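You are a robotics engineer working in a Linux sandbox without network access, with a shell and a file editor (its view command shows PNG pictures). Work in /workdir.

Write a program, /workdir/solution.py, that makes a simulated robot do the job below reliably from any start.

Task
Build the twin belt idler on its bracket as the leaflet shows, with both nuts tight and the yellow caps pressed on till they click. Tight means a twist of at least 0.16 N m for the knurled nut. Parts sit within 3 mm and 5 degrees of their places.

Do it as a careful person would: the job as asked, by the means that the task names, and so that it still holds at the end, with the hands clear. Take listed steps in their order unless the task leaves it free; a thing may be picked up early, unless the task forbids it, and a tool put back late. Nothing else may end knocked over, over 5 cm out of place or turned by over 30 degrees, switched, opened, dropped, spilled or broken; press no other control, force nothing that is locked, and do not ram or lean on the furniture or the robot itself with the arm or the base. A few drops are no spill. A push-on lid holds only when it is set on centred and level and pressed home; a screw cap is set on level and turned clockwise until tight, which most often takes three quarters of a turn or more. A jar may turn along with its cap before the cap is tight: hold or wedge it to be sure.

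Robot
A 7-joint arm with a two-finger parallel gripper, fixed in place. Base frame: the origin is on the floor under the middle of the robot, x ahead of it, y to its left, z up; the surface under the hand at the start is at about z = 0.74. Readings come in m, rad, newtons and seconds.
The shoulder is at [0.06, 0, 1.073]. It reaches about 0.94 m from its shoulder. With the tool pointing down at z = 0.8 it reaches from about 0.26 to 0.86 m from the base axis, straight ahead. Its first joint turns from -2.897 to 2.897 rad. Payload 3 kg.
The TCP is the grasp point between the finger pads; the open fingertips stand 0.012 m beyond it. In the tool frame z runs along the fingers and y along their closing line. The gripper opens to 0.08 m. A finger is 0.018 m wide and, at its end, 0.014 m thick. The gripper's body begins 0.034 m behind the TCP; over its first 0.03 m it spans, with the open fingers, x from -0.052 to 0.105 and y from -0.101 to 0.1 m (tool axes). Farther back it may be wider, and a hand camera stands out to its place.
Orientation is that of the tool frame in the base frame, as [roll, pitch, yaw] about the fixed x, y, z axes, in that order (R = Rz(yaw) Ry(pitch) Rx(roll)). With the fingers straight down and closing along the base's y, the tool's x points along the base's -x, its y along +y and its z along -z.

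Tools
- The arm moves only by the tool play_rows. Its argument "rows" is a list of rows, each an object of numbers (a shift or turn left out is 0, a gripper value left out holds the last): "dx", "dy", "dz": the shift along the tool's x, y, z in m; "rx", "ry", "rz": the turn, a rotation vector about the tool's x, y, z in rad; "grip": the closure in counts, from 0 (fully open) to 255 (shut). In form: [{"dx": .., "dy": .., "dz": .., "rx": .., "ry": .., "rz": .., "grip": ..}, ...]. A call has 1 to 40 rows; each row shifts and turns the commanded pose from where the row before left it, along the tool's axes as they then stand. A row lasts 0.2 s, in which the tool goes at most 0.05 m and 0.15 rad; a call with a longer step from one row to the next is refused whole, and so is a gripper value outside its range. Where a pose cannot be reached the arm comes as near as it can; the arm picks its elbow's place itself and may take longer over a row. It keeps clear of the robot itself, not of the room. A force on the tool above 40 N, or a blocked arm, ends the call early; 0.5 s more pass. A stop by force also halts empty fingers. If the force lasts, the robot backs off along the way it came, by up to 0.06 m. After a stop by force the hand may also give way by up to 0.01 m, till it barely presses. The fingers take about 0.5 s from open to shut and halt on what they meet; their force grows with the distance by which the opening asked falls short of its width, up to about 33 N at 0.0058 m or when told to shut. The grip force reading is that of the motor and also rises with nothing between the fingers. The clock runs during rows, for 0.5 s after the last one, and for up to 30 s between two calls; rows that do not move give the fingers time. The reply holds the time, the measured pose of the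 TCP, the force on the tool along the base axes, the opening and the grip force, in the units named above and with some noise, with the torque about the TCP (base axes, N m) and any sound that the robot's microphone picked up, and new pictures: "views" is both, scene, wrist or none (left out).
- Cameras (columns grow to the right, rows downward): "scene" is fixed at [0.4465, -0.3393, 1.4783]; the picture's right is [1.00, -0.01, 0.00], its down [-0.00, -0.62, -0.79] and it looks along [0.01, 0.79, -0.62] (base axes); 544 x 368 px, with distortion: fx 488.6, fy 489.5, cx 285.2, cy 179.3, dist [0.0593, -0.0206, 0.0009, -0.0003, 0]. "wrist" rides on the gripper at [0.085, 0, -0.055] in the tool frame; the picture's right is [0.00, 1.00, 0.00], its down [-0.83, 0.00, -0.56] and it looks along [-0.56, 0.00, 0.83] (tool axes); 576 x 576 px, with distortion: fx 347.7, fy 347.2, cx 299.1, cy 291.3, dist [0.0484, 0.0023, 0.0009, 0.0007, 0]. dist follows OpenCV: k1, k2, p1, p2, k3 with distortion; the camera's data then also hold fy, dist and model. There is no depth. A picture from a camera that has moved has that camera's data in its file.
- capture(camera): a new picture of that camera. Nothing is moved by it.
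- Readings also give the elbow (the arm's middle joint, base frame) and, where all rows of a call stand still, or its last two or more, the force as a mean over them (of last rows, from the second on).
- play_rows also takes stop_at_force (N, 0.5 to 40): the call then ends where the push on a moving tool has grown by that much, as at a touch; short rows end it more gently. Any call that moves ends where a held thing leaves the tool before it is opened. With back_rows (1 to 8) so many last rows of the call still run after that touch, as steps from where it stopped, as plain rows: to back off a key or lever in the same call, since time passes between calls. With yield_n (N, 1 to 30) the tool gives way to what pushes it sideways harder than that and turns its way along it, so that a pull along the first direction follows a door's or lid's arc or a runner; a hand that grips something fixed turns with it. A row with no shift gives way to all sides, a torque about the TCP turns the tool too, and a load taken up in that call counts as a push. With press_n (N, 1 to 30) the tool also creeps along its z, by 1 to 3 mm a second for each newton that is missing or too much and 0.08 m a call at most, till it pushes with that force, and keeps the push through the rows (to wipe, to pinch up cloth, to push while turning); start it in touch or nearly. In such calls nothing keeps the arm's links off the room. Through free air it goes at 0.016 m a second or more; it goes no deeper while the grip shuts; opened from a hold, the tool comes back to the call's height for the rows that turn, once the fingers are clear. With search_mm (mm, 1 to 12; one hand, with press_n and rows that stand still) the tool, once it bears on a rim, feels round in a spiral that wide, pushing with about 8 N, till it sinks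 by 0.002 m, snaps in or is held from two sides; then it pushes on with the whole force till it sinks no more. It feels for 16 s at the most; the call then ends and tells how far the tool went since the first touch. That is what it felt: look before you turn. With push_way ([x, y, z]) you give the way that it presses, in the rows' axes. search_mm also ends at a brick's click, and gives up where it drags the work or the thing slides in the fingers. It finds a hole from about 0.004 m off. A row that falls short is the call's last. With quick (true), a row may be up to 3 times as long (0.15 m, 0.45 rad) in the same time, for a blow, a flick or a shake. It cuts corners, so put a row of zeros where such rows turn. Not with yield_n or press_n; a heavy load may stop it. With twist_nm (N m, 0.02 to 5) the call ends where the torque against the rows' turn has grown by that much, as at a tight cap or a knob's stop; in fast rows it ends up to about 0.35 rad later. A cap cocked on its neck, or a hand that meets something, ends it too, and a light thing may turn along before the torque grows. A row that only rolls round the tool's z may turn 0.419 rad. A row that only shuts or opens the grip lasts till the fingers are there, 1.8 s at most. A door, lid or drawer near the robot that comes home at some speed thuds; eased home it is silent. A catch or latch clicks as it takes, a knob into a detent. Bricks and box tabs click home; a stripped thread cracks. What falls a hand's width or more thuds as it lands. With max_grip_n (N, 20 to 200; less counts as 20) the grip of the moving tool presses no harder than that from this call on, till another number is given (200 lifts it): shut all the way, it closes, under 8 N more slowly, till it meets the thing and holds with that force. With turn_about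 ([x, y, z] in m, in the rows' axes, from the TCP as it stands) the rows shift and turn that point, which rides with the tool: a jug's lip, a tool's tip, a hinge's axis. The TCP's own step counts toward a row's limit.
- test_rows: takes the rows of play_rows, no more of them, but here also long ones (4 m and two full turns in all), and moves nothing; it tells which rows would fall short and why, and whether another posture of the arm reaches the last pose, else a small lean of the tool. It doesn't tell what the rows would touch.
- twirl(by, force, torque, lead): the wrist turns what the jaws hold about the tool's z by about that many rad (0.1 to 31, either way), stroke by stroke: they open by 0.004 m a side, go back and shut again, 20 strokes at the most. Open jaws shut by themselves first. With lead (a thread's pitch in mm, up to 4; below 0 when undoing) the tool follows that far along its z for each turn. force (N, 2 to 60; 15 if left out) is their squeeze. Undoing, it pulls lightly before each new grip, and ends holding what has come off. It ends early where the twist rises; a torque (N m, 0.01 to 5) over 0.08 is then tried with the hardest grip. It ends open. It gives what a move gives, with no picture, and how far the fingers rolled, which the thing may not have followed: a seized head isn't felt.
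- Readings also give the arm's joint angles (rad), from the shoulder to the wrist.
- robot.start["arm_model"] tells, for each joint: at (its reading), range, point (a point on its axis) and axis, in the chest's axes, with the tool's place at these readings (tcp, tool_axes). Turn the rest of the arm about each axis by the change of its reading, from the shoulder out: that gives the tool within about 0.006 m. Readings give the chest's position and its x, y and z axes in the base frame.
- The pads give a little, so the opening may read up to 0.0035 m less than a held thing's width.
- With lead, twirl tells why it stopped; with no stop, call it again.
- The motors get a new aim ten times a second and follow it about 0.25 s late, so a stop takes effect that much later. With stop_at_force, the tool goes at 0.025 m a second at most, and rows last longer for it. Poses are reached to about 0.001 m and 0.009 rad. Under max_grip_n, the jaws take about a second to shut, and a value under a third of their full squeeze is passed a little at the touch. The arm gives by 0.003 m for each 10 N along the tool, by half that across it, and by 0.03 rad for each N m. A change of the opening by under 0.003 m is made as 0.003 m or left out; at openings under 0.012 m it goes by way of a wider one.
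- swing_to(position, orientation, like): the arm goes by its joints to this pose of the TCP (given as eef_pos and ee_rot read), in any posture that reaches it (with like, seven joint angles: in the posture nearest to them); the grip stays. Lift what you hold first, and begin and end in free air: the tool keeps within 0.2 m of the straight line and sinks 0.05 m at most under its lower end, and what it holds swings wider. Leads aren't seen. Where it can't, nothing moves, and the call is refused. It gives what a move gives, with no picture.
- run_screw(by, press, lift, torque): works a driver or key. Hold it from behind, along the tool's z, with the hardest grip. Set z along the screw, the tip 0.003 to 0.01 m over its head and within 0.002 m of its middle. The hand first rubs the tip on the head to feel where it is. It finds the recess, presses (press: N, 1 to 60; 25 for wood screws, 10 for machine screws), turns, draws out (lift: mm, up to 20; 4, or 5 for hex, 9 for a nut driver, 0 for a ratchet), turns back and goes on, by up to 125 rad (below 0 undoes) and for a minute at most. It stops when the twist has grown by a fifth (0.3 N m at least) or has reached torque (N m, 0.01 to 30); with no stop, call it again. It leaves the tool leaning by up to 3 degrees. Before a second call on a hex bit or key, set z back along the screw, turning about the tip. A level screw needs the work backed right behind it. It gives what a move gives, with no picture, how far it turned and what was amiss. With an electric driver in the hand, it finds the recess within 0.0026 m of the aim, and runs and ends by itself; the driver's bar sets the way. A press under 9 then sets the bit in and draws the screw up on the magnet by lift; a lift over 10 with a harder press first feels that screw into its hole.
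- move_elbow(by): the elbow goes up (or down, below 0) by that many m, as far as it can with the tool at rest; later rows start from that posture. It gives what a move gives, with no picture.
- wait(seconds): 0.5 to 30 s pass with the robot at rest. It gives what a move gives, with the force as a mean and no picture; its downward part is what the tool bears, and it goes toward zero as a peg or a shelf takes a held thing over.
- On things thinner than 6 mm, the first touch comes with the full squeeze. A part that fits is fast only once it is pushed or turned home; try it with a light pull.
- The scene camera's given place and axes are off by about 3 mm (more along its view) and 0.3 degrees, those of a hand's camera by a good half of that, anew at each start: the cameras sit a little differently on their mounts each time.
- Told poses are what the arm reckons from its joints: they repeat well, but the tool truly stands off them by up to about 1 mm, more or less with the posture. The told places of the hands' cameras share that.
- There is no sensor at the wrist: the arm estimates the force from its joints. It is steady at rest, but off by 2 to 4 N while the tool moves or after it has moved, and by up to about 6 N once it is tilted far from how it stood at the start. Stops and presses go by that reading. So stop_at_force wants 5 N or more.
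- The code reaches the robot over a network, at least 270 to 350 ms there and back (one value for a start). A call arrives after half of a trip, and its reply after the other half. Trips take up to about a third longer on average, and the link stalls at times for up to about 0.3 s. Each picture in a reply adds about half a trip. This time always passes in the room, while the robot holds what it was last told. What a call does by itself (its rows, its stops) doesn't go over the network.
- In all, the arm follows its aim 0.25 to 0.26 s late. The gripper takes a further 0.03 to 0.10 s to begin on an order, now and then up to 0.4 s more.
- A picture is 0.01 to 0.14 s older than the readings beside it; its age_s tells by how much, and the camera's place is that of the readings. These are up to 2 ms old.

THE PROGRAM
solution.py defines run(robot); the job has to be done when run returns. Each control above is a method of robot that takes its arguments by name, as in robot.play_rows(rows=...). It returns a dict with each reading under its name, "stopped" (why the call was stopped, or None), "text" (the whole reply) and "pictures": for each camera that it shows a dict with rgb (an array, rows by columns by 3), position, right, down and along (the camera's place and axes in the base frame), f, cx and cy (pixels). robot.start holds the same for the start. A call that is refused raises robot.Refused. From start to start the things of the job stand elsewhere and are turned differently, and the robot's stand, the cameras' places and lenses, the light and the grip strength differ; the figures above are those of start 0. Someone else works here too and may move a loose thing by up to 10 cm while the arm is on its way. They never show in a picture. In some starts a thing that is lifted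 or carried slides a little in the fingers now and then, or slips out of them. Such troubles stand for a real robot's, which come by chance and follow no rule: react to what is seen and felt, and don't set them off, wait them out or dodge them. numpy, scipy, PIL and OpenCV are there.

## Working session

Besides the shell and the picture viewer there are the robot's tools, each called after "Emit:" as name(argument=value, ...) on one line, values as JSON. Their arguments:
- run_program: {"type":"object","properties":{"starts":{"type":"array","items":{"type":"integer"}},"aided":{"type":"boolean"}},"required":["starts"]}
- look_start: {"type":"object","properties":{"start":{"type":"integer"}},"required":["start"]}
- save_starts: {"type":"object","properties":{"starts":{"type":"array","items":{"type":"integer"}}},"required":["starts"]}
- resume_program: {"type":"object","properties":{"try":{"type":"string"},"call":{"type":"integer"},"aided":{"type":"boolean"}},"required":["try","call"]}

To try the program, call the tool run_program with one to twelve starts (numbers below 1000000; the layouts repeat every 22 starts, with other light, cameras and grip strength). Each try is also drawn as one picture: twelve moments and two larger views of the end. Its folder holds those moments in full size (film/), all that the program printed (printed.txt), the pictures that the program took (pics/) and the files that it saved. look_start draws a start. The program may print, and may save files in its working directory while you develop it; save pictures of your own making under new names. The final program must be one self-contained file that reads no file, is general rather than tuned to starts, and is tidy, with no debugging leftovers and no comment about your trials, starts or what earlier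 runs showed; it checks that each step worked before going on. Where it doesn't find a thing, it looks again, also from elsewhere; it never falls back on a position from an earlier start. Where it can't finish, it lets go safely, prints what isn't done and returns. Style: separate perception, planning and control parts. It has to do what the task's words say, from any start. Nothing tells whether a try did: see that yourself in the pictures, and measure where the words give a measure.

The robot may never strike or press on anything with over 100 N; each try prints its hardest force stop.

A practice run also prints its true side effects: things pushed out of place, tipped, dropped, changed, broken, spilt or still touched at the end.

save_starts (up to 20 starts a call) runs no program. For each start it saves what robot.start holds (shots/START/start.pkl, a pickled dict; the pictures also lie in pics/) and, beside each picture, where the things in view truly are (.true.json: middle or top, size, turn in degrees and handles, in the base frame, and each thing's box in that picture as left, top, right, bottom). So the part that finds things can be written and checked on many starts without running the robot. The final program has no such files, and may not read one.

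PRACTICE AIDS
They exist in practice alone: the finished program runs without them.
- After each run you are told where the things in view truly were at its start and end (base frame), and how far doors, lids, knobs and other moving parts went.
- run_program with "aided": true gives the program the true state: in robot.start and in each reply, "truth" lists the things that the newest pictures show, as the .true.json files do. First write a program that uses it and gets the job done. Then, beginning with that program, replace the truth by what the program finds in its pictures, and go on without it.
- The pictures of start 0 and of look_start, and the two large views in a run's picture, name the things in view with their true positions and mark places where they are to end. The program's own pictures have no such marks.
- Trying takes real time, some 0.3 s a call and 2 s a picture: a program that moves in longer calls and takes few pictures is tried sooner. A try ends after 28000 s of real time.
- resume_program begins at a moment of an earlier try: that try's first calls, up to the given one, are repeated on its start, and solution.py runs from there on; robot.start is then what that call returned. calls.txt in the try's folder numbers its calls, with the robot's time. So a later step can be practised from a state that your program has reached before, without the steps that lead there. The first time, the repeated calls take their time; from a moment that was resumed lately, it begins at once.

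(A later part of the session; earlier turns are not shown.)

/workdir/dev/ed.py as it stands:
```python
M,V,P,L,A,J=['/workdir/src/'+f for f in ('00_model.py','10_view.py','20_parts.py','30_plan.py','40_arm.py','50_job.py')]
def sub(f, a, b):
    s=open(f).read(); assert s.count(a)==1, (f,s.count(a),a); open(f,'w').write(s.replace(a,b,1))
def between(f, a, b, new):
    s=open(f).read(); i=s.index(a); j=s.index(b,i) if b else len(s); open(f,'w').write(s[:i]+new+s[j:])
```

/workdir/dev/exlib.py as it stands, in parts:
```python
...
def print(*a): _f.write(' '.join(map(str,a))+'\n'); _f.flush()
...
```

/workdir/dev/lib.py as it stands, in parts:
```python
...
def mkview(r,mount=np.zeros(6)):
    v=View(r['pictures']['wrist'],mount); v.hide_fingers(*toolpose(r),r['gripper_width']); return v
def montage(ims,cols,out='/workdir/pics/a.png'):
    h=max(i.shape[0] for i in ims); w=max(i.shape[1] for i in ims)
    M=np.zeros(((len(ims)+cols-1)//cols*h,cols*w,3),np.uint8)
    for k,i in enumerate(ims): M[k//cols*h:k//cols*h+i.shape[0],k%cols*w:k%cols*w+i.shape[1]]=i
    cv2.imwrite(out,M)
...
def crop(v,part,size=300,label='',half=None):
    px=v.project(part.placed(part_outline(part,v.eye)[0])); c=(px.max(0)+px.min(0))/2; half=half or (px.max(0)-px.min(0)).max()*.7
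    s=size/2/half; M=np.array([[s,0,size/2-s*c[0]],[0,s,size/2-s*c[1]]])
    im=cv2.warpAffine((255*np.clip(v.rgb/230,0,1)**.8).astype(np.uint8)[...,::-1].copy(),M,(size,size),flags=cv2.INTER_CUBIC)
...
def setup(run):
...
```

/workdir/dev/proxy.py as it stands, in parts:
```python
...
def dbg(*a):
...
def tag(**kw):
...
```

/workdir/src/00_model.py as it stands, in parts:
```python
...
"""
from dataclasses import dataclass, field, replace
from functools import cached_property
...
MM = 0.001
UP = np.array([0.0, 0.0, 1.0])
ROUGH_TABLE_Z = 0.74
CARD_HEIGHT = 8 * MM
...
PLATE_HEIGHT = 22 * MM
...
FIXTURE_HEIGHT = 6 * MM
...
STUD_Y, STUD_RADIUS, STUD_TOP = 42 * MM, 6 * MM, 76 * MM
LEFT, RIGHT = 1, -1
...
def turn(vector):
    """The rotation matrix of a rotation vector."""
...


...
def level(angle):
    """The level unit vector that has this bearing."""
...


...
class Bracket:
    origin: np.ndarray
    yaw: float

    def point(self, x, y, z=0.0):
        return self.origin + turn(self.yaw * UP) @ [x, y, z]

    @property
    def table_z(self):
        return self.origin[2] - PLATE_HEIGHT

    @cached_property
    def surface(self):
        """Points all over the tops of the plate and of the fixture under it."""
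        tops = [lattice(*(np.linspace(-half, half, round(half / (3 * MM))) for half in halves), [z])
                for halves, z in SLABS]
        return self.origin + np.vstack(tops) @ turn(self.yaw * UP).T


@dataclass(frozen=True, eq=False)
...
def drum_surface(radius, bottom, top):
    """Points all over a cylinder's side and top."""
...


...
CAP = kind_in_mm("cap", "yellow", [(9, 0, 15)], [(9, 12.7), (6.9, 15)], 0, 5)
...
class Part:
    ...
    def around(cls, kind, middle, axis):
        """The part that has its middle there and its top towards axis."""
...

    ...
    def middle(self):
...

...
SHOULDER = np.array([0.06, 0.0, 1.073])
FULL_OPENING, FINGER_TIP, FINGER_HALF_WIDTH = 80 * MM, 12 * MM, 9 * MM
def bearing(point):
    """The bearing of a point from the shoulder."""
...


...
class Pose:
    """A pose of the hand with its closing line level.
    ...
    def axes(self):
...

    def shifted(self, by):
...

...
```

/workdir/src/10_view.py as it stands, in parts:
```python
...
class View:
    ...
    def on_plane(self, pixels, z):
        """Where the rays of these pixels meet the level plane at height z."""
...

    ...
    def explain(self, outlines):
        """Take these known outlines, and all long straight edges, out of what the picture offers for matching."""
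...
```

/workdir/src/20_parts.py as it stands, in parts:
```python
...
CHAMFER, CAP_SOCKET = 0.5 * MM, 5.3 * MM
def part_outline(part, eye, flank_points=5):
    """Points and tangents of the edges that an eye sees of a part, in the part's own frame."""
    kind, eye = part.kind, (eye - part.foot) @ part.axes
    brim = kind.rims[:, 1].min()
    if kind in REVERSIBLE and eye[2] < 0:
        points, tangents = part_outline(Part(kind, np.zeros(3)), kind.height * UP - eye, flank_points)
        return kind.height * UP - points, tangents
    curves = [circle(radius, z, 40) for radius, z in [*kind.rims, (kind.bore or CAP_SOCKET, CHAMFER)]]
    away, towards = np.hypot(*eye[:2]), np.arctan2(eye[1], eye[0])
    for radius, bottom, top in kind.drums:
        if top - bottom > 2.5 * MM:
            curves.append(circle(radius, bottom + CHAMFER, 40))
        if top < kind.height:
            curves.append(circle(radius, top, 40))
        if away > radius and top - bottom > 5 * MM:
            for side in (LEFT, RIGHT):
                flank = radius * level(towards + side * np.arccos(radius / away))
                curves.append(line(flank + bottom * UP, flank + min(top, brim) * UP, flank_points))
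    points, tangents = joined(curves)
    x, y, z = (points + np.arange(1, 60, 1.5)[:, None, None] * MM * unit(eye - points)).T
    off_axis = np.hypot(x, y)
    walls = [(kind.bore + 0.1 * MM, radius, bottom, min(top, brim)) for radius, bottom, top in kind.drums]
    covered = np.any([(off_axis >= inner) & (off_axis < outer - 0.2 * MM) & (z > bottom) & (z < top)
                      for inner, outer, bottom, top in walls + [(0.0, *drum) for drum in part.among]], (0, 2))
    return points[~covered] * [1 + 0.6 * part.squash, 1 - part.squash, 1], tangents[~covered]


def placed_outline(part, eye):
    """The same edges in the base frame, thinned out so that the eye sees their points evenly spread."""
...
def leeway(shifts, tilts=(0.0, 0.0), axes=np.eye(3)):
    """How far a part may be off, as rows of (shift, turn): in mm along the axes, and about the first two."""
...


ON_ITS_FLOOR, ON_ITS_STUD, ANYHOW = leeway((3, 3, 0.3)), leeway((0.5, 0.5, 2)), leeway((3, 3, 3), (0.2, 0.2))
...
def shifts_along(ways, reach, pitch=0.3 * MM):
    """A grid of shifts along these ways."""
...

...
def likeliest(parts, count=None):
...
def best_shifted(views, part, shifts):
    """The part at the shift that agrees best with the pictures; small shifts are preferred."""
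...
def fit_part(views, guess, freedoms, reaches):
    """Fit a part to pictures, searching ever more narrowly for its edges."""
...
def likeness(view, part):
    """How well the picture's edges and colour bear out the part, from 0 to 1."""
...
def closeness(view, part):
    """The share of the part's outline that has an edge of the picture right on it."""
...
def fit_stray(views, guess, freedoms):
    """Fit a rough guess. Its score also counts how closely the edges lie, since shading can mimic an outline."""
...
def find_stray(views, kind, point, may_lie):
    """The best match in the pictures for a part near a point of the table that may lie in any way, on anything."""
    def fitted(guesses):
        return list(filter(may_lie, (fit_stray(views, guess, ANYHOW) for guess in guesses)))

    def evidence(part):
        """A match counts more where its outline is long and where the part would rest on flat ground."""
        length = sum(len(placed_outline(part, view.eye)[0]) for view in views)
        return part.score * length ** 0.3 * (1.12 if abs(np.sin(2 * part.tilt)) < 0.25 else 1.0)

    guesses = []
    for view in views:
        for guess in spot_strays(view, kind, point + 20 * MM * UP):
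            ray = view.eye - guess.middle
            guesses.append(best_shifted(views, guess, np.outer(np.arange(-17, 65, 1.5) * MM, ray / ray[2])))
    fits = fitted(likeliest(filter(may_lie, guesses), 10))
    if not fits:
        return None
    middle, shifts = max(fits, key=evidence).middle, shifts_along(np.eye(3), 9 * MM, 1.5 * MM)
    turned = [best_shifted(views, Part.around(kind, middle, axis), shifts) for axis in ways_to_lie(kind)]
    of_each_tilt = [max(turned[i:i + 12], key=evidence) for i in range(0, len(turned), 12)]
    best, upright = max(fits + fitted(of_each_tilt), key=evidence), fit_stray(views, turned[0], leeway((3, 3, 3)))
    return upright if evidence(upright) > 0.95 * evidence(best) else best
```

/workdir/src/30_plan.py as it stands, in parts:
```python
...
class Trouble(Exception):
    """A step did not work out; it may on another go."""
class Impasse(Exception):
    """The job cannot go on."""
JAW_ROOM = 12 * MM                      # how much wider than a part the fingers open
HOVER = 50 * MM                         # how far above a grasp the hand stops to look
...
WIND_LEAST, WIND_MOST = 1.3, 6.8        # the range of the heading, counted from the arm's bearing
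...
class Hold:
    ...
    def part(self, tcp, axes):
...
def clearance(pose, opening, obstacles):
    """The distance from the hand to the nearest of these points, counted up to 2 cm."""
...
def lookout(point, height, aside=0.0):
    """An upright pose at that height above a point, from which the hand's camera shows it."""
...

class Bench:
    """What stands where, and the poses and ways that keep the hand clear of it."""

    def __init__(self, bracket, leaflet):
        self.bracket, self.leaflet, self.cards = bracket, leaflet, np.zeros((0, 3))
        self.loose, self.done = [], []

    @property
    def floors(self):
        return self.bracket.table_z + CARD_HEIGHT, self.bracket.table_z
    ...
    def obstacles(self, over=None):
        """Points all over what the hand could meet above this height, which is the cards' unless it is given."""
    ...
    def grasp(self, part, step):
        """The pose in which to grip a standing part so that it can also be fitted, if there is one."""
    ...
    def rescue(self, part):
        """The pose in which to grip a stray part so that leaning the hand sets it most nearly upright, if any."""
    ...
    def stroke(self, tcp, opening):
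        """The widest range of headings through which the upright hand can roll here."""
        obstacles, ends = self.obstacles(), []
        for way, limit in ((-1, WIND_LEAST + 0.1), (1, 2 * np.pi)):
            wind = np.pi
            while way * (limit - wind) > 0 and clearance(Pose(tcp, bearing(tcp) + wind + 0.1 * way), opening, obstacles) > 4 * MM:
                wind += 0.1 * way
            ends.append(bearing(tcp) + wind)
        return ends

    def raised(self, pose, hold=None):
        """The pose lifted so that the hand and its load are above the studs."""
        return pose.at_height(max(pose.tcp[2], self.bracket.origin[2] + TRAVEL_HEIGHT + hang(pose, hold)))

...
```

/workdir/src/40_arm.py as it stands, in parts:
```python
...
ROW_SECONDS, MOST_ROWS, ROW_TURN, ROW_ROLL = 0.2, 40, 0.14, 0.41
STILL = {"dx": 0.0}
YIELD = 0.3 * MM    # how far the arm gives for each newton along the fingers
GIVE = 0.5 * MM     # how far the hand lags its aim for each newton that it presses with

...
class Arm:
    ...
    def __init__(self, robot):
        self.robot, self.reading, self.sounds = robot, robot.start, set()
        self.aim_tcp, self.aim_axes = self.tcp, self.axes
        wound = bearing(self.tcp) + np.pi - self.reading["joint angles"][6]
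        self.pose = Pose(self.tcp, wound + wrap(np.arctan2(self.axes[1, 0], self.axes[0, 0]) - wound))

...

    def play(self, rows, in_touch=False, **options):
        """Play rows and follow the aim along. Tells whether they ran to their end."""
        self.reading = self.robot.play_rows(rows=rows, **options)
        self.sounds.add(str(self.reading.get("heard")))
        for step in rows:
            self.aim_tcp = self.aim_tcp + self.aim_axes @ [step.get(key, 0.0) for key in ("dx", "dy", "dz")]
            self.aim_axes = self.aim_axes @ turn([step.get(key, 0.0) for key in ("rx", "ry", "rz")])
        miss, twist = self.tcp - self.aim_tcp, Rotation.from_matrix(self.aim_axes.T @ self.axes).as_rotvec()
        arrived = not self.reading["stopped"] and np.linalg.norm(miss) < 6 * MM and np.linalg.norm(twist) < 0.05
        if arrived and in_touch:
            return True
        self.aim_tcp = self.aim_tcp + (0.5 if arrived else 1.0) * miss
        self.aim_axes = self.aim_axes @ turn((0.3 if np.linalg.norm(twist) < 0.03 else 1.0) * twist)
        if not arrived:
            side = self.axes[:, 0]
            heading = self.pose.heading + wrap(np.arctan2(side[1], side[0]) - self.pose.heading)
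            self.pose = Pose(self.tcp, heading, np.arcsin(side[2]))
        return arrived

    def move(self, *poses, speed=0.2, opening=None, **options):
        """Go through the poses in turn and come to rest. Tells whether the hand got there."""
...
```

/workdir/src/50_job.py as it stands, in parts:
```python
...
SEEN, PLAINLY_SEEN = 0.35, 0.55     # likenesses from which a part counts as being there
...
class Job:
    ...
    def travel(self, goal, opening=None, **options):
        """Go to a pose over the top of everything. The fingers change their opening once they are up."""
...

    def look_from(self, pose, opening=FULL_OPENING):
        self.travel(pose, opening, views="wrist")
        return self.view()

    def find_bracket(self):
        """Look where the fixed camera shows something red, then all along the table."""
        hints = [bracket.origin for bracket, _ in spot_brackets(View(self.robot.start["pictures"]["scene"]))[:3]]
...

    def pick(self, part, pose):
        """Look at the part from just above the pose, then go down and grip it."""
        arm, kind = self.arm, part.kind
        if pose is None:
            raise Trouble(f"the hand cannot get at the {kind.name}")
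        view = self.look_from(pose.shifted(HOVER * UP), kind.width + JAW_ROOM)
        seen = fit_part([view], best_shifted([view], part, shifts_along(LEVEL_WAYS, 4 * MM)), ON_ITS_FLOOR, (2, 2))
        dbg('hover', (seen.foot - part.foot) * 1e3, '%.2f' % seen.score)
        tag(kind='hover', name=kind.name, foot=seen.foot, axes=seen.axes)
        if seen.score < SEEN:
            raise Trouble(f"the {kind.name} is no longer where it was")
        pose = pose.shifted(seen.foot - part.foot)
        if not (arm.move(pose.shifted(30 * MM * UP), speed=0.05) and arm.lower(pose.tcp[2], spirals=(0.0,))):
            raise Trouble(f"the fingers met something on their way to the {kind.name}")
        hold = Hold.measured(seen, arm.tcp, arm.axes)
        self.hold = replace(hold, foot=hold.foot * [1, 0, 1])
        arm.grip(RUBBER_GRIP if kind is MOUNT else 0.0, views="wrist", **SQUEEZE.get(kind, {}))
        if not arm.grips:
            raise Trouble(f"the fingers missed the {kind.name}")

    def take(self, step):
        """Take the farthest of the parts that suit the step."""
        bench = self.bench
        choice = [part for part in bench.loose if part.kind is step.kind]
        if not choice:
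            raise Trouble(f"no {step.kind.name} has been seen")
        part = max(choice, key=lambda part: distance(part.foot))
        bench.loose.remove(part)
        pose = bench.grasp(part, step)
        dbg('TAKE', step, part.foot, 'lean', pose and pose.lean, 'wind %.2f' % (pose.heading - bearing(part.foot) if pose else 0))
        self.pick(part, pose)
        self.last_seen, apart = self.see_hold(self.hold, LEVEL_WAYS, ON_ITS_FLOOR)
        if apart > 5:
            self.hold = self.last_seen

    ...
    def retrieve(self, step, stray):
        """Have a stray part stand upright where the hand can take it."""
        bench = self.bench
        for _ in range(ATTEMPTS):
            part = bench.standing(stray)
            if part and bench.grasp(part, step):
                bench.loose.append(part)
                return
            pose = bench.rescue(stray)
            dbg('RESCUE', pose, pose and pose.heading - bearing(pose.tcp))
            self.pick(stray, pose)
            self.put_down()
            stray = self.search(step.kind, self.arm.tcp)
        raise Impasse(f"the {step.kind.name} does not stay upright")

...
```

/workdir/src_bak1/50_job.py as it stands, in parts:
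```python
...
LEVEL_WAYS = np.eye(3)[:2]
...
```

View /workdir/pics/a.png

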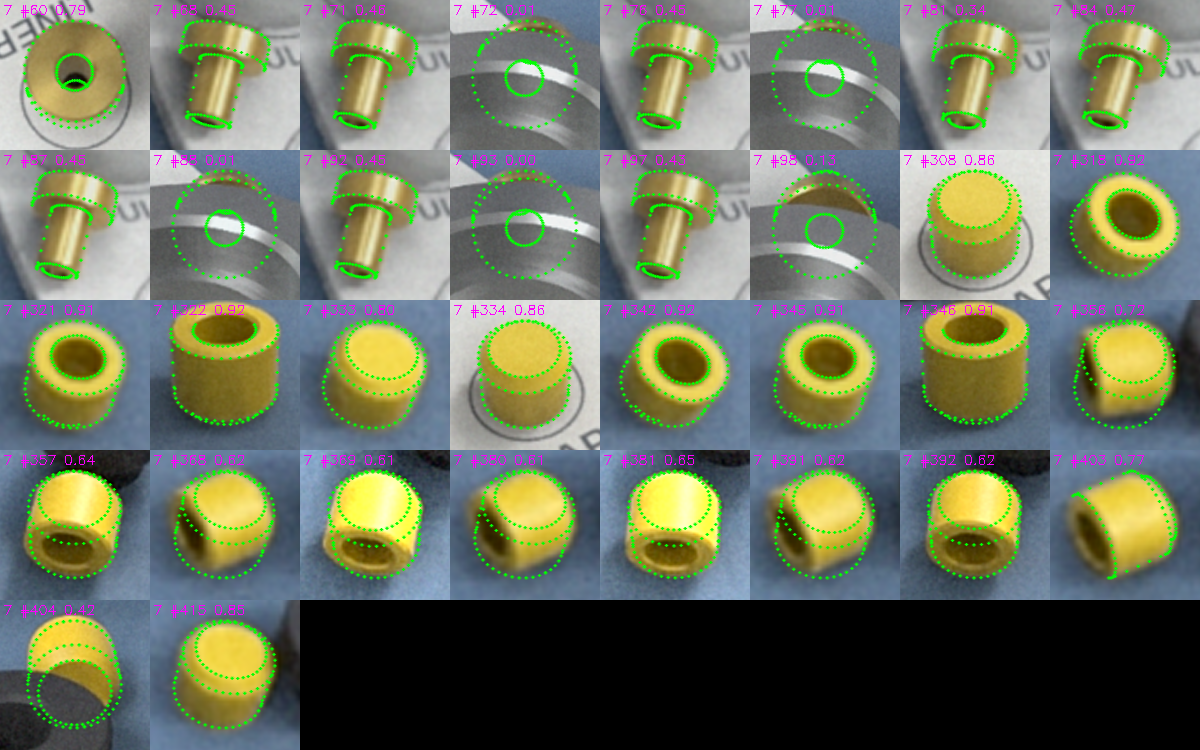

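```bash
cd /workdir && cat dev/lib.py dev/t_stray.py dev/t_stray2.py | cut -c1-220
```

```text
import pickle,glob,time,sys,os,numpy as np
np.set_printoptions(precision=2,suppress=True,linewidth=200)
exec(compile(''.join(open(f).read() for f in sorted(glob.glob('/workdir/src/*.py'))),'/workdir/solution.py','exec'))
def toolpose(r): return np.array(r['eef_pos']),Rotation.from_euler('xyz',r['ee_rot']).as_matrix()
def mkview(r,mount=np.zeros(6)):
    v=View(r['pictures']['wrist'],mount); v.hide_fingers(*toolpose(r),r['gripper_width']); return v
def montage(ims,cols,out='/workdir/pics/a.png'):
    h=max(i.shape[0] for i in ims); w=max(i.shape[1] for i in ims)
    M=np.zeros(((len(ims)+cols-1)//cols*h,cols*w,3),np.uint8)
    for k,i in enumerate(ims): M[k//cols*h:k//cols*h+i.shape[0],k%cols*w:k%cols*w+i.shape[1]]=i
    cv2.imwrite(out,M)
NAMES={'rubber mount':MOUNT,'mount liner':LINER,'spacer ring':SPACER,'ball bearing':BEARING,'distance tube':TUBE,'plain pulley':PLAIN_PULLEY,'ribbed pulley':RIBBED_PULLEY,'dust shield':SHIELD,'knurled nut':NUT,'thread ca
def truth(r,L):
    T=[(NAMES[k['name']],np.array(k['centre'])) for k in r['truth'] if k['name'] in NAMES and NAMES[k['name']] not in (NUT,CAP)]
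    sh=[k for k in L[0]['truth'] if k['name']=='dust shield']; p=[k for k in L[0]['truth'] if k['name']=='plain pulley'][0]; l=[k for k in L[0]['truth'] if k['name']=='mount liner'][0]
    u=level(np.radians(p['yaw'])); w=np.cross(UP,u); o=np.array(sh[0]['centre'])
    for k,a in ((NUT,-.0117),(NUT,.052),(CAP,.115),(CAP,.170)): T.append((k,o+a*u-.074*w))
    return T
def data():
    C=pickle.load(open('/workdir/dev/cal.pkl','rb'))
    for f in C:
        m,o,y=C[f]; yield f[5:16],pickle.load(open(f,'rb')),m,Bracket(o,y)
def crop(v,part,size=300,label='',half=None):
    px=v.project(part.placed(part_outline(part,v.eye)[0])); c=(px.max(0)+px.min(0))/2; half=half or (px.max(0)-px.min(0)).max()*.7
    s=size/2/half; M=np.array([[s,0,size/2-s*c[0]],[0,s,size/2-s*c[1]]])
    im=cv2.warpAffine((255*np.clip(v.rgb/230,0,1)**.8).astype(np.uint8)[...,::-1].copy(),M,(size,size),flags=cv2.INTER_CUBIC)
    for p in px: cv2.circle(im,tuple(((p*s+M[:,2])*4).round().astype(int).tolist()),4,(0,255,0),-1,cv2.LINE_AA,2)
    im=im[::-1,::-1].copy(); cv2.putText(im,label,(3,14),0,.45,(255,0,255),1); return im
import re
def setup(run):
    txt=open('/workdir/runs/%s/log.txt'%run).read()
    m=np.array(re.search(r'calib \[(.*?)\]',txt)[1].split(),float)*MM
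    b=Bracket(np.array(eval(re.search(r'origin=array\((.*?)\)',txt)[1])),float(re.search(r'yaw=np.float64\((.*?)\)',txt)[1]))
    return pickle.load(open('/workdir/runs/%s/log.pkl'%run,'rb')),m,b
BYNAME={k.name:k for k in KINDS}
from lib import *
from multiprocessing import Pool
cv2.setNumThreads(1)
def one(s):
    run='021_start%d'%s; L,m,b=setup(run); D=[r for r in L if r.get('tags',{}).get('kind')=='drop']; ims=[]; out=''
    W=[mkview(r,m) for r in L[1:14] if 'wrist' in r.get('pictures',{}) and 'tags' not in r][:9]; W=[W[0]]+W[5:9]
    B=Bench(b,find_leaflet(W,b)); c=find_cards(W,b); B.cards=c[B.may_stand(c)]
    B.loose=[Part(BYNAME[n],f) for n,f in pickle.load(open('runs/%s/loose.pkl'%run,'rb'))]
    H=[r['tags'] for r in L if r.get('tags',{}).get('kind')=='hover']
    for i in range(0,len(D),3):
        k=BYNAME[D[i]['tags']['name']]; h=[t for t in H if t['name']==k.name][-1]
        B.loose=[p for p in B.loose if np.linalg.norm(p.foot-h['foot'])>.006 or p.kind is not k]
        if len(sys.argv)>1 and not re.search(sys.argv[1],"%d %s"%(s,k.name)):
            B.loose+=[Part.around(k,np.array(t['centre']),UP) for t in D[i+1]['truth'] if NAMES.get(t['name']) is k and not any(q.kind is k and np.linalg.norm(q.middle-t['centre'])<.007 for q in B.loose)]; continue
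        V=[mkview(r,m) for r in D[i:i+3]]; t0=time.process_time()
        for v in V:
            v.explain([placed_outline(p,v.eye) for p in B.loose])
            v.hide(B.leaflet.surface+.04*UP)
        p=find_stray(V,k,np.r_[D[i]['tags']['at'][:2],b.table_z],B.may_lie); dt=time.process_time()-t0
        T=[t for r in D[i:i+3] for t in r['truth'] if NAMES.get(t['name']) is k and not any(q.kind is k and np.linalg.norm(q.middle-t['centre'])<.007 for q in B.loose)]
        tr='true %s tilt %s'%(T[0]['centre'],T[0]['tilt']) if T else 'no truth'
        if p is None: out+='%d %s none %s\n'%(s,k.name,tr); continue
        err=np.linalg.norm(p.middle-T[0]['centre'])*1e3 if T else -1
        if len(sys.argv)>1 or p.score<.6 or p.tilt>.08 or err>1.5: out+='%d %-13s %.1fs score %.2f n%d tilt %3.0f err %.1f %s\n'%(s,k.name,dt,p.score,p.looks,np.degrees(p.tilt),err,tr)
        ims+=[crop(v,p,170,'%d %s %.2f'%(s,k.name[-6:],likeness(v,p))) for v in (V if len(sys.argv)>1 else V[1:2])]
        if p.score>.45: B.loose.append(p)
    return out,ims
with Pool(2) as P: R=P.map(one,(1,2,3,5,6,7))
print(''.join(r[0] for r in R)); montage(sum((r[1] for r in R),[]),9)
from lib import *
from multiprocessing import Pool
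cv2.setNumThreads(1)
def one(a):
    run,name,sl=a; L,m,b=setup(run); out=''; ims=[]; k=BYNAME[name]
    for i in [i for i,r in enumerate(L) if r.get('tags',{}).get('name')==name and r['tags']['kind']=='stray'][sl]:
        V=[mkview(r,m) for r in L[i-2:i+1]]; tcp=np.array(L[i-1]['eef_pos']); point=np.r_[tcp[:2],b.table_z]+.072*level(bearing(tcp)); B=Bench(b,None)
        for v in V: v.explain([])
        p=find_stray(V,k,point,lambda q:B.may_lie(q) and np.linalg.norm(q.middle-point)<.12)
        if p is None: out+='none; '; continue
        out+='%s %s t%.0f s%.2f z%.0f; '%(run[-1],name,np.degrees(p.tilt),p.score,(p.lowest-b.table_z)*1e3); ims.append(crop(V[2],p,150,'%.2f'%p.score))
    return out,ims
with Pool(2) as P: R=P.map(one,(('023_start1','cap',slice(0,7)),('023_start5','cap',slice(0,2)),('023_start2','shield',slice(0,3)),('023_start1','bearing',slice(0,4)),('023_start2','nut',slice(0,4))),1)
print('\n'.join(r[0] for r in R)); montage(sum((r[1] for r in R),[]),10)
```

```bash
cd /workdir && cat > dev/t_cap.py <<'E'
from lib import *
L,m,b=setup('024_start7'); ims=[]
for i in (356,368,380,391,403):
    V=[mkview(r,m) for r in L[i-2:i+1]]; t=L[i]['tags']; p0=Part(CAP,t['foot'],axes=t['axes'])
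    for v in V: v.explain([])
    mid=np.r_[p0.middle[:2],b.table_z+.009]; sh=shifts_along(np.eye(3),.005,.001)
    G=[best_shifted(V,Part.around(CAP,mid,level(a)),sh) for a in np.arange(0,6.28,.2)]
    F=likeliest([fit_stray(V,g,ANYHOW) for g in G],3)
    u=fit_stray(V,p0,leeway((3,3,3)))
    n=lambda p:sum(len(placed_outline(p,v.eye)[0]) for v in V)
    print(i,'up %.2f n%d z%.1f'%(u.score,n(u),(u.lowest-b.table_z)*1e3),['%.2f/%.2f'%(likeness(v,u),closeness(v,u)) for v in V])
    for f in F: print('    %.2f n%d'%(f.score,n(f)),f.axis,'z%.1f'%((f.lowest-b.table_z)*1e3),['%.2f/%.2f'%(likeness(v,f),closeness(v,f)) for v in V])
    ims+=[crop(v,F[0],150) for v in V]+[crop(v,u,150) for v in V]
montage(ims,6)
E
python3 dev/t_cap.py
```

```text
356 up 0.61 n271 z3.9 ['0.66/0.48', '0.73/0.51', '0.72/0.57']
    0.63 n184 [ 0.95 -0.28  0.13] z-1.4 ['0.57/0.65', '0.54/0.62', '0.64/0.77']
    0.57 n217 [ 0.87 -0.47  0.1 ] z-0.3 ['0.56/0.61', '0.53/0.62', '0.54/0.56']
    0.54 n275 [ 0.36  0.93 -0.01] z3.8 ['0.50/0.63', '0.51/0.44', '0.59/0.55']
368 up 0.61 n268 z4.3 ['0.72/0.54', '0.71/0.57', '0.62/0.51']
    0.68 n189 [ 0.99 -0.08  0.09] z-1.2 ['0.47/0.67', '0.63/0.77', '0.76/0.79']
    0.65 n181 [ 1.   -0.01  0.09] z-1.2 ['0.51/0.75', '0.60/0.64', '0.73/0.70']
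    0.64 n216 [-0.98  0.14 -0.15] z-2.2 ['0.55/0.59', '0.62/0.80', '0.58/0.67']
380 up 0.59 n268 z2.7 ['0.73/0.56', '0.68/0.45', '0.61/0.54']
    0.72 n183 [ 0.99 -0.08  0.08] z-1.0 ['0.48/0.79', '0.61/0.82', '0.78/0.82']
    0.69 n184 [ 0.99 -0.02  0.1 ] z-1.4 ['0.45/0.70', '0.59/0.79', '0.75/0.85']
    0.62 n205 [ 0.98  0.2  -0.04] z0.5 ['0.58/0.56', '0.55/0.60', '0.64/0.80']
391 up 0.64 n271 z2.6 ['0.72/0.60', '0.71/0.67', '0.62/0.51']
    0.71 n192 [ 0.99 -0.08  0.08] z-1.0 ['0.52/0.78', '0.58/0.78', '0.79/0.81']
    0.69 n176 [ 1.   -0.02  0.09] z-1.2 ['0.48/0.77', '0.57/0.75', '0.78/0.82']
    0.62 n222 [-0.99 -0.05 -0.12] z0.8 ['0.51/0.49', '0.68/0.64', '0.71/0.67']
403 up 0.70 n188 z-0.5 ['0.40/0.80', '0.57/0.85', '0.77/0.81']
    0.71 n196 [ 0.99 -0.09  0.08] z-0.1 ['0.44/0.77', '0.59/0.80', '0.80/0.84']
    0.70 n181 [ 1.   -0.01  0.09] z-0.3 ['0.46/0.84', '0.57/0.82', '0.78/0.75']
    0.63 n243 [-0.99 -0.06  0.11] z-0.8 ['0.49/0.66', '0.54/0.66', '0.60/0.82']
```

View /workdir/pics/a.png

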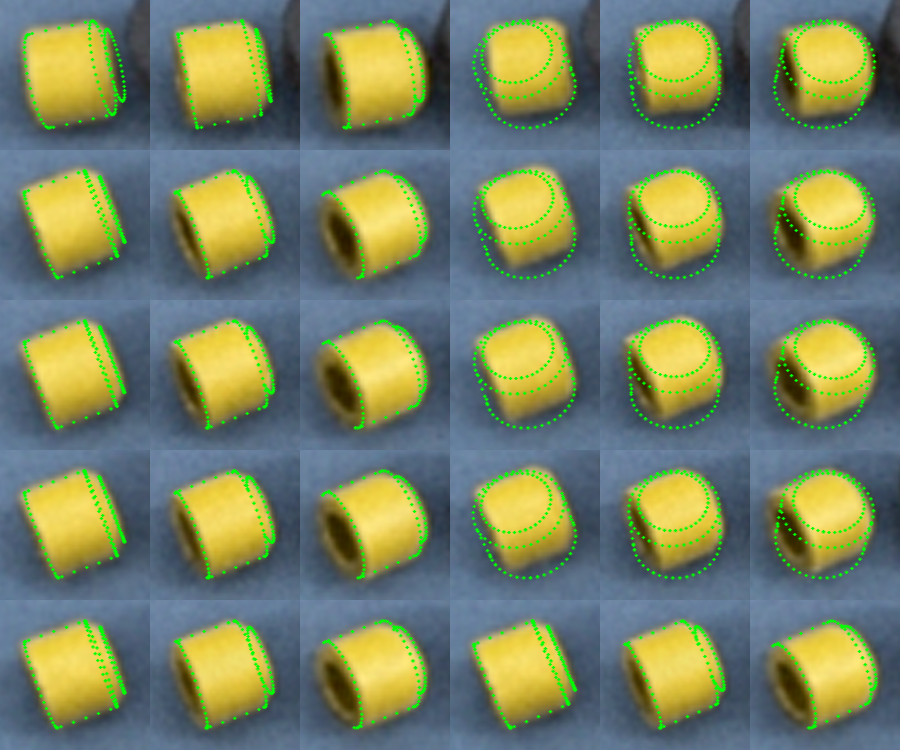

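```bash
cd /workdir && cp -r src src_bak2 && cd dev && python3 - <<'E'
from ed import *
sub(P,"walls = [(kind.bore + 0.1 * MM, radius, bottom, min(top, brim)) for radius, bottom, top in kind.drums]",
      "walls = [(kind.bore + 0.1 * MM, radius, bottom + CHAMFER, min(top, brim)) for radius, bottom, top in kind.drums]")
E
cd .. && python3 dev/t_cap.py; sed -i "s/(('023_start1','cap',slice(0,7)),/(('024_start7','cap',slice(0,12)),('024_start7','liner',slice(0,2)),('023_start1','cap',slice(0,7)),/" dev/t_stray2.py; timeout 550 python3 dev/t_stray2.py
```

```text
356 up 0.61 n271 z3.9 ['0.66/0.48', '0.73/0.51', '0.72/0.57']
    0.66 n219 [ 0.95 -0.28  0.09] z-0.9 ['0.55/0.63', '0.57/0.68', '0.74/0.82']
    0.58 n233 [ 0.88 -0.47  0.1 ] z-0.7 ['0.57/0.61', '0.55/0.63', '0.53/0.57']
    0.54 n227 [-0.94  0.33  0.07] z-1.3 ['0.55/0.60', '0.45/0.47', '0.56/0.61']
368 up 0.61 n268 z4.3 ['0.72/0.54', '0.71/0.57', '0.62/0.51']
    0.71 n248 [1.   0.   0.03] z0.1 ['0.56/0.66', '0.75/0.80', '0.76/0.72']
    0.64 n240 [ 1.   -0.08  0.06] z-0.7 ['0.48/0.61', '0.62/0.66', '0.76/0.70']
    0.61 n271 [ 0.98  0.2  -0.04] z0.6 ['0.62/0.50', '0.57/0.62', '0.60/0.76']
380 up 0.59 n268 z2.7 ['0.73/0.56', '0.68/0.45', '0.61/0.54']
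    0.70 n245 [ 1.   -0.    0.02] z-0.1 ['0.53/0.70', '0.74/0.80', '0.75/0.68']
    0.65 n234 [ 1.   -0.08  0.04] z-0.7 ['0.49/0.69', '0.59/0.65', '0.75/0.73']
    0.65 n271 [ 0.98  0.2  -0.01] z0.3 ['0.60/0.53', '0.64/0.62', '0.69/0.80']
391 up 0.64 n271 z2.6 ['0.72/0.60', '0.71/0.67', '0.62/0.51']
    0.70 n252 [ 1.   -0.    0.03] z0.2 ['0.58/0.69', '0.74/0.72', '0.78/0.70']
    0.67 n241 [ 1.   -0.08  0.03] z-0.5 ['0.50/0.62', '0.66/0.73', '0.79/0.70']
    0.63 n275 [0.98 0.2  0.  ] z0.4 ['0.61/0.48', '0.67/0.60', '0.68/0.73']
403 up 0.66 n243 z-0.5 ['0.40/0.80', '0.60/0.72', '0.76/0.70']
    0.70 n247 [ 1.   -0.    0.03] z0.7 ['0.52/0.70', '0.70/0.74', '0.74/0.77']
    0.68 n246 [ 1.   -0.08  0.06] z-0.2 ['0.45/0.83', '0.58/0.76', '0.77/0.74']
    0.63 n243 [-0.99 -0.06  0.11] z-0.8 ['0.49/0.66', '0.54/0.66', '0.60/0.82']
7 cap t179 s0.95 z-1; 7 cap t179 s0.95 z-1; 7 cap t0 s0.82 z-0; 7 cap t179 s0.95 z-0; 7 cap t179 s0.94 z1; 7 cap t0 s0.88 z-1; 7 cap t0 s0.86 z-0; 7 cap t0 s0.87 z-1; 7 cap t0 s0.88 z-1; 7 cap t0 s0.89 z0; 7 cap t0 s0.87 z1; 
7 liner t76 s0.56 z8; 7 liner t73 s0.63 z9; 
1 cap t93 s0.66 z-1; 1 cap t91 s0.71 z0; 1 cap t4 s0.59 z2; 1 cap t89 s0.62 z1; 1 cap t0 s0.59 z3; 1 cap t0 s0.61 z3; 1 cap t84 s0.68 z-1; 
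5 cap t94 s0.72 z-0; 5 cap t25 s0.60 z0; 
2 shield t0 s0.86 z-0; 2 shield t0 s0.84 z-1; 2 shield t0 s0.85 z-0; 
1 bearing t69 s0.47 z-1; 1 bearing t18 s0.34 z13; 1 bearing t61 s0.51 z1; 1 bearing t69 s0.48 z-1; 
2 nut t0 s0.80 z10; 2 nut t10 s0.00 z-1; 2 nut t0 s0.80 z10; 2 nut t96 s0.29 z-2; 
```

```bash
cd /workdir/dev && python3 - <<'E'
from ed import *
sub(P,"""        return part.score * length ** 0.3 * (1.12 if abs(np.sin(2 * part.tilt)) < 0.25 else 1.0)
""","""        afloat = abs(part.lowest - point[2] - np.array([0.0, CARD_HEIGHT, PLATE_HEIGHT])).min()
        return part.score * length ** 0.3 * (1.12 if abs(np.sin(2 * part.tilt)) < 0.25 and afloat < 2 * MM else 1.0)
""")
E
cd .. && timeout 570 python3 dev/t_stray.py
```

```text
(no output)
```

```bash
cd /workdir && sed -i "s/('024_start7','cap',slice(0,12)),('024_start7','liner',slice(0,2)),/('024_start7','cap',slice(5,10)),/; s/np.linalg.norm(q.middle-point)<.12)/np.linalg.norm(q.middle-point)<(.05 if run[2]=='4' else .12))/" dev/t_stray2.py; timeout 550 python3 dev/t_stray2.py
```

```text
7 cap t6 s0.61 z1; 7 cap t92 s0.63 z1; 7 cap t91 s0.65 z0; 7 cap t6 s0.64 z2; 7 cap t91 s0.62 z1; 
1 cap t93 s0.66 z-1; 1 cap t91 s0.71 z0; 1 cap t40 s0.61 z-1; 1 cap t89 s0.63 z1; 1 cap t97 s0.64 z1; 1 cap t31 s0.64 z-1; 1 cap t84 s0.68 z-1; 
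5 cap t93 s0.72 z-0; 5 cap t25 s0.60 z0; 
2 shield t0 s0.86 z-0; 2 shield t0 s0.84 z-1; 2 shield t0 s0.85 z-0; 
1 bearing t69 s0.47 z-1; 1 bearing t18 s0.34 z13; 1 bearing t61 s0.51 z1; 1 bearing t69 s0.48 z-1; 
2 nut t1 s0.81 z10; 2 nut t10 s0.00 z-1; 2 nut t1 s0.80 z10; 2 nut t96 s0.29 z-2; 
```

```bash
cd /workdir/dev && python3 - <<'E'
from ed import *
sub(P,"""    of_each_tilt = [max(turned[i:i + 12], key=evidence) for i in range(0, len(turned), 12)]
    best, upright = max(fits + fitted(of_each_tilt), key=evidence), fit_stray(views, turned[0], leeway((3, 3, 3)))
""","""    of_each_tilt = [max(turned[i:i + 12], key=evidence) for i in range(0, len(turned), 12)]
    on_its_side = likeliest([best_shifted(views, Part.around(kind, middle, level(angle)), shifts)
                             for angle in np.arange(0, 2 * np.pi, 0.2)], 4)
    best = max(fits + fitted(of_each_tilt + on_its_side), key=evidence)
    upright = fit_stray(views, turned[0], leeway((3, 3, 3)))
""")
sub(A,"""        self.robot, self.reading, self.sounds = robot, robot.start, set()
        self.aim_tcp, self.aim_axes = self.tcp, self.axes
""","""        self.robot, self.sounds = robot, set()
        self.start_from(robot.start)

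    def start_from(self, reading):
        self.reading = reading
        self.aim_tcp, self.aim_axes = self.tcp, self.axes
""")
sub(A,"""    def play(self, rows, in_touch""","""    @property
    def contorted(self):
        \"\"\"Whether the upper arm has rolled so far that the shoulder may run into its stops.\"\"\"
        return abs(self.reading["joint angles"][2]) > 1.1

    def relax(self):
        \"\"\"Swing into the posture that has the elbow on top; the hand comes back to where it is.\"\"\"
        with suppress(self.robot.Refused):
            self.start_from(self.robot.swing_to(position=self.reading["eef_pos"], orientation=self.reading["ee_rot"],
                                                like=[float(bearing(self.tcp)), *EASY_JOINTS]))

    def play(self, rows, in_touch""")
sub(A,"""STILL = {"dx": 0.0}
""","""STILL = {"dx": 0.0}
EASY_JOINTS = 0.0, 0.0, 2.1, 0.0, 1.0, 0.0  # all but the first, with the hand upright at shoulder height
""")
sub(M,"from dataclasses import","from contextlib import suppress\nfrom dataclasses import")
sub(L,"""class Bench:
""","""def resting(towards):
    \"\"\"An upright pose on this bearing with free air all round.\"\"\"
    return Pose(SHOULDER + 0.48 * level(towards), towards + np.pi)


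class Bench:
""")
sub(J,"""    def look_from(self, pose, opening=FULL_OPENING):
""","""    def look_from(self, pose, opening=FULL_OPENING):
        if self.arm.contorted:
            self.travel(resting(bearing(self.arm.tcp)))
            self.arm.relax()
            dbg('RELAX', self.arm.reading['joint angles'])
""")
between(J,"    def pick(self, part, pose):","        if not (arm.move(pose.shifted(30","""    def pick(self, part, pose, just_seen=False):
        \"\"\"Look at the part from just above the pose, then go down and grip it. One just seen may be hidden there.\"\"\"
        arm, kind = self.arm, part.kind
        if pose is None:
            raise Trouble(f"the hand cannot get at the {kind.name}")
        view = self.look_from(pose.shifted(HOVER * UP), kind.width + JAW_ROOM)
        seen = fit_part([view], best_shifted([view], part, shifts_along(LEVEL_WAYS, 4 * MM)), ON_ITS_FLOOR, (2, 2))
        dbg('hover', (seen.foot - part.foot) * 1e3, '%.2f' % seen.score)
        tag(kind='hover', name=kind.name, foot=seen.foot, axes=seen.axes)
        if seen.score < SEEN:
            if not just_seen:
                raise Trouble(f"the {kind.name} is no longer where it was")
            seen = part
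        pose = pose.shifted(seen.foot - part.foot)
""")
E
cat ed.py; grep -n "def pick" -A24 ../src/50_job.py
```

```text
M,V,P,L,A,J=['/workdir/src/'+f for f in ('00_model.py','10_view.py','20_parts.py','30_plan.py','40_arm.py','50_job.py')]
def sub(f, a, b):
    s=open(f).read(); assert s.count(a)==1, (f,s.count(a),a); open(f,'w').write(s.replace(a,b,1))
def between(f, a, b, new):
    s=open(f).read(); i=s.index(a); j=s.index(b,i) if b else len(s); open(f,'w').write(s[:i]+new+s[j:])
175:    def pick(self, part, pose, just_seen=False):
176-        """Look at the part from just above the pose, then go down and grip it. One just seen may be hidden there."""
177-        arm, kind = self.arm, part.kind
178-        if pose is None:
179-            raise Trouble(f"the hand cannot get at the {kind.name}")
180-        view = self.look_from(pose.shifted(HOVER * UP), kind.width + JAW_ROOM)
181-        seen = fit_part([view], best_shifted([view], part, shifts_along(LEVEL_WAYS, 4 * MM)), ON_ITS_FLOOR, (2, 2))
182-        dbg('hover', (seen.foot - part.foot) * 1e3, '%.2f' % seen.score)
183-        tag(kind='hover', name=kind.name, foot=seen.foot, axes=seen.axes)
184-        if seen.score < SEEN:
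185-            if not just_seen:
186-                raise Trouble(f"the {kind.name} is no longer where it was")
187-            seen = part
188-        pose = pose.shifted(seen.foot - part.foot)
189-        if not (arm.move(pose.shifted(30 * MM * UP), speed=0.05) and arm.lower(pose.tcp[2], spirals=(0.0,))):
190-            raise Trouble(f"the fingers met something on their way to the {kind.name}")
191-        hold = Hold.measured(seen, arm.tcp, arm.axes)
192-        self.hold = replace(hold, foot=hold.foot * [1, 0, 1])
193-        arm.grip(RUBBER_GRIP if kind is MOUNT else 0.0, views="wrist", **SQUEEZE.get(kind, {}))
194-        if not arm.grips:
195-            raise Trouble(f"the fingers missed the {kind.name}")
196-
197-    def take(self, step):
198-        """Take the farthest of the parts that suit the step."""
199-        bench = self.bench
```

```bash
cd /workdir/dev && python3 - <<'E'
from ed import *
sub(J,"""            pose = bench.rescue(stray)
            dbg('RESCUE', pose, pose and pose.heading - bearing(pose.tcp))
            self.pick(stray, pose)
""","""            dbg('RESCUE')
            self.pick(stray, bench.rescue(stray), just_seen=True)
""")
sub(J,"""raise Impasse(f"the {step.kind.name} does not stay upright")""","""raise Trouble(f"the {step.kind.name} does not stay upright")""")
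sub(J,"""        pose = bench.grasp(part, step)
        dbg('TAKE', step, part.foot, 'lean', pose and pose.lean, 'wind %.2f' % (pose.heading - bearing(part.foot) if pose else 0))
        self.pick(part, pose)
""","""        dbg('TAKE', step, part.foot)
        self.pick(part, bench.grasp(part, step))
""")
E
cd .. && cat > dev/clean.sh <<'E'
#!/bin/bash
cd /workdir && cat src/*.py | grep -v '^\s*\(dbg\|tag\)(' > ${1:-solution.py} && python3 -c "import ast;ast.parse(open('${1:-solution.py}').read())"
E
chmod +x dev/clean.sh; dev/clean.sh /tmp/clean.py; awk 'length>120{print FNR": "length": "$0}' /tmp/clean.py; grep -n -B4 -A6 "^# ====" /tmp/clean.py | grep -n -B5 -A1 "# Perception\|# Planning\|# Control\|# The job"; timeout 500 python3 dev/t_stray2.py
```

```text
431: 126:         centre, size, angle = cv2.minAreaRect(view.on_plane(pixels, ROUGH_TABLE_Z + FIXTURE_HEIGHT)[:, :2].astype(np.float32))
667: 122:     radii = [(kind.width / 2 + kind.bore) / 2] if kind.bore else np.array([1, 3, 5] if facing > 0 else [3, 6.5, 7.5]) * MM
694: 123:     grid = view.on_plane([view.matrix[:2, 2]], floor) + np.dstack([*np.meshgrid(ticks, ticks), 0 * np.outer(ticks, ticks)])
942: 123:     return Pose(point + height * UP - 0.45 * height * level(towards) + aside * level(towards + np.pi / 2), towards + np.pi)
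1004: 121:         studs = [self.bracket.point(0, side * STUD_Y) + drum_surface(STUD_RADIUS, 0, STUD_TOP) for side in (LEFT, RIGHT)]
1093: 130:             while way * (limit - wind) > 0 and clearance(Pose(tcp, bearing(tcp) + wind + 0.1 * way), opening, obstacles) > 4 * MM:
15-260-    def at_height(self, z):
16-261-        return replace(self, tcp=np.r_[self.tcp[:2], z])
17-262-
18-263-
19-264:# =============================================================================
20:265-# Perception
21-266:# =============================================================================
--
29-830-    upright = fit_stray(views, turned[0], leeway((3, 3, 3)))
30-831-    return upright if evidence(upright) > 0.95 * evidence(best) else best
31-832-
32-833-
33-834:# =============================================================================
34:835-# Planning
35-836:# =============================================================================
--
43-1116-                break
44-1117-        return max(options, key=lambda option: option[0])[1] + [goal]
45-1118-
46-1119-
47-1120:# =============================================================================
48:1121-# Control
49-1122:# =============================================================================
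--
57-1262-        self.pose = replace(self.pose, tcp=self.tcp)
58-1263-        self.aim_tcp = self.tcp + GIVE * force * self.axes[:, 2]
59-1264-
60-1265-
61-1266:# =============================================================================
62:1267-# The job
63-1268:# =============================================================================
7 cap t85 s0.66 z-1; 7 cap t88 s0.70 z0; 7 cap t89 s0.71 z-0; 7 cap t88 s0.72 z0; 7 cap t88 s0.70 z1; 
1 cap t91 s0.69 z1; 1 cap t91 s0.71 z0; 1 cap t40 s0.61 z-1; 1 cap t84 s0.69 z-0; 1 cap t97 s0.64 z1; 1 cap t86 s0.66 z1; 1 cap t91 s0.73 z1; 
5 cap t93 s0.72 z-0; 5 cap t89 s0.63 z-0; 
2 shield t0 s0.86 z-0; 2 shield t0 s0.84 z-1; 2 shield t0 s0.85 z-0; 
1 bearing t69 s0.47 z-1; 1 bearing t18 s0.34 z13; 1 bearing t61 s0.51 z1; 1 bearing t69 s0.48 z-1; 
2 nut t1 s0.81 z10; 2 nut t10 s0.00 z-1; 2 nut t1 s0.80 z10; 2 nut t91 s0.31 z-2; 
```

```bash
cd /workdir/dev && python3 - <<'E'
from ed import *
sub(V,"""        centre, size, angle = cv2.minAreaRect(view.on_plane(pixels, ROUGH_TABLE_Z + FIXTURE_HEIGHT)[:, :2].astype(np.float32))
""","""        patch = view.on_plane(pixels, ROUGH_TABLE_Z + FIXTURE_HEIGHT)
        centre, size, angle = cv2.minAreaRect(patch[:, :2].astype(np.float32))
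""")
sub(P,"""    radii = [(kind.width / 2 + kind.bore) / 2] if kind.bore else np.array([1, 3, 5] if facing > 0 else [3, 6.5, 7.5]) * MM
""","""    radii = [(kind.width / 2 + kind.bore) / 2]
    if kind is CAP:
        radii = np.array([1, 3, 5] if facing > 0 else [3, 6.5, 7.5]) * MM
""")
sub(P,"""    grid = view.on_plane([view.matrix[:2, 2]], floor) + np.dstack([*np.meshgrid(ticks, ticks), 0 * np.outer(ticks, ticks)])
""","""    grid = view.on_plane([view.matrix[:2, 2]], floor) + np.dstack(np.meshgrid(ticks, ticks, [0.0]))
""")
sub(L,"""    return Pose(point + height * UP - 0.45 * height * level(towards) + aside * level(towards + np.pi / 2), towards + np.pi)
""","""    return Pose(point + turn(towards * UP) @ [-0.45 * height, aside, height], towards + np.pi)
""")
sub(L,"""        studs = [self.bracket.point(0, side * STUD_Y) + drum_surface(STUD_RADIUS, 0, STUD_TOP) for side in (LEFT, RIGHT)]
""","""        studs = [self.bracket.point(0, y) + drum_surface(STUD_RADIUS, 0, STUD_TOP) for y in (STUD_Y, -STUD_Y)]
""")
between(L,"        obstacles, ends = self.obstacles(), []","    def raised","""        obstacles, towards, ends = self.obstacles(), bearing(tcp), []
        for way, limit in ((-0.1, WIND_LEAST + 0.1), (0.1, 2 * np.pi)):
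            wind = np.pi
            while way * (limit - wind) > 0 and clearance(Pose(tcp, towards + wind + way), opening, obstacles) > 4 * MM:
                wind += way
            ends.append(towards + wind)
        return ends

""")
E
cd .. && python3 -c "
import numpy as np
t=np.arange(-3,3.)
a=np.dstack([*np.meshgrid(t,t),0*np.outer(t,t)]); b=np.dstack(np.meshgrid(t,t,[0.0])); print(a.shape,b.shape,abs(a-b).max())"
cat dev/exp.sh; cat > dev/e7.py <<'E'
def run(robot):
    job=Job(robot); arm=job.arm
    dbg('pose',arm.pose,arm.pose.heading-bearing(arm.tcp))
    side=arm.axes[:,0]; arm.pose=replace(arm.pose,lean=np.arcsin(side[2]))
    arm.move(arm.pose.shifted(.05*UP))
    job.look_from(lookout(np.array([.631,.475,.749]),.2))
    job.look_from(Pose(np.array([.631,.475,.83]),bearing([.631,.475])+np.pi))
    print(arm.reading['joint angles'])
E
dev/exp.sh dev/e7.py; head -3 runs/024_start8/calls.txt; grep -n "^ *7[01]\b" runs/024_start8/calls.txt | cut -c1-120
```

```text
(6, 6, 3) (6, 6, 3) 0.0
#!/bin/bash
# exp.sh FILE : src + experiment (defines run) + proxy
cd /workdir && cat src/*.py $1 dev/proxy.py > solution.py && python3 -c "import ast;ast.parse(open('solution.py').read())"
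1 2.5 s play_rows
2 5.4 s play_rows
3 8.6 s play_rows
70:70 303.8 s play_rows
71:71 307.2 s play_rows
```

Emit:
resume_program(try="024_start8", call=80)

```text
start 8: the program ran to its end; ended at 345 s after 5 calls; force stops 0; side effects: none; picture: runs/025_start8/film.png
truly, at the start (base frame, m): spacer ring middle [0.631, 0.476, 0.753], turned -100.0 degrees; ball bearing middle [0.711, 0.469, 0.753], turned -100.0 degrees; ball bearing middle [0.689, 0.347, 0.753], turned -100.0 degrees; distance tube middle [0.609, 0.358, 0.755], turned -100.0 degrees; plain pulley middle [0.809, -0.166, 0.764], turned -83.0 degrees; dust shield middle [0.727, -0.176, 0.753], turned -83.0 degrees; rubber mount middle [0.781, 0.408, 0.758], turned -100.0 degrees; mount liner middle [0.841, -0.334, 0.761], turned -83.0 degrees; spacer ring middle [0.62, 0.417, 0.753], turned -100.0 degrees; ball bearing middle [0.7, 0.408, 0.753], turned -100.0 degrees; ball bearing middle [0.678, 0.286, 0.753], turned -100.0 degrees; distance tube middle [0.599, 0.304, 0.755], turned -100.0 degrees; ribbed pulley middle [0.819, -0.256, 0.764], turned -83.0 degrees; dust shield middle [0.737, -0.26, 0.753], turned -83.0 degrees; rubber mount middle [0.765, 0.319, 0.758], turned -100.0 degrees; mount liner middle [0.781, -0.341, 0.761], turned -83.0 degrees
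truly, at the end (base frame, m): spacer ring middle [0.631, 0.476, 0.753], turned -100.0 degrees; ball bearing middle [0.711, 0.469, 0.753], turned -100.0 degrees; ball bearing middle [0.689, 0.347, 0.753], turned -100.0 degrees; distance tube middle [0.609, 0.358, 0.755], turned -100.0 degrees; plain pulley middle [0.809, -0.166, 0.764], turned -83.0 degrees; dust shield middle [0.727, -0.176, 0.753], turned -83.0 degrees; rubber mount middle [0.74, 0.144, 0.76], turned -145.0 degrees; mount liner middle [0.589, 0.142, 0.753], turned -104.0 degrees; spacer ring middle [0.62, 0.417, 0.753], turned -100.0 degrees; ball bearing middle [0.7, 0.408, 0.753], turned -100.0 degrees; ball bearing middle [0.678, 0.286, 0.753], turned -100.0 degrees; distance tube middle [0.599, 0.304, 0.755], turned -100.0 degrees; ribbed pulley middle [0.819, -0.256, 0.764], turned -83.0 degrees; dust shield middle [0.737, -0.26, 0.753], turned -83.0 degrees; rubber mount middle [0.765, 0.319, 0.758], turned -100.0 degrees; mount liner middle [0.74, 0.144, 0.766], turned -68.0 degrees
[0.698, 0.901, -0.009, 1.321, 0.009, 0.918, -0.005]
```

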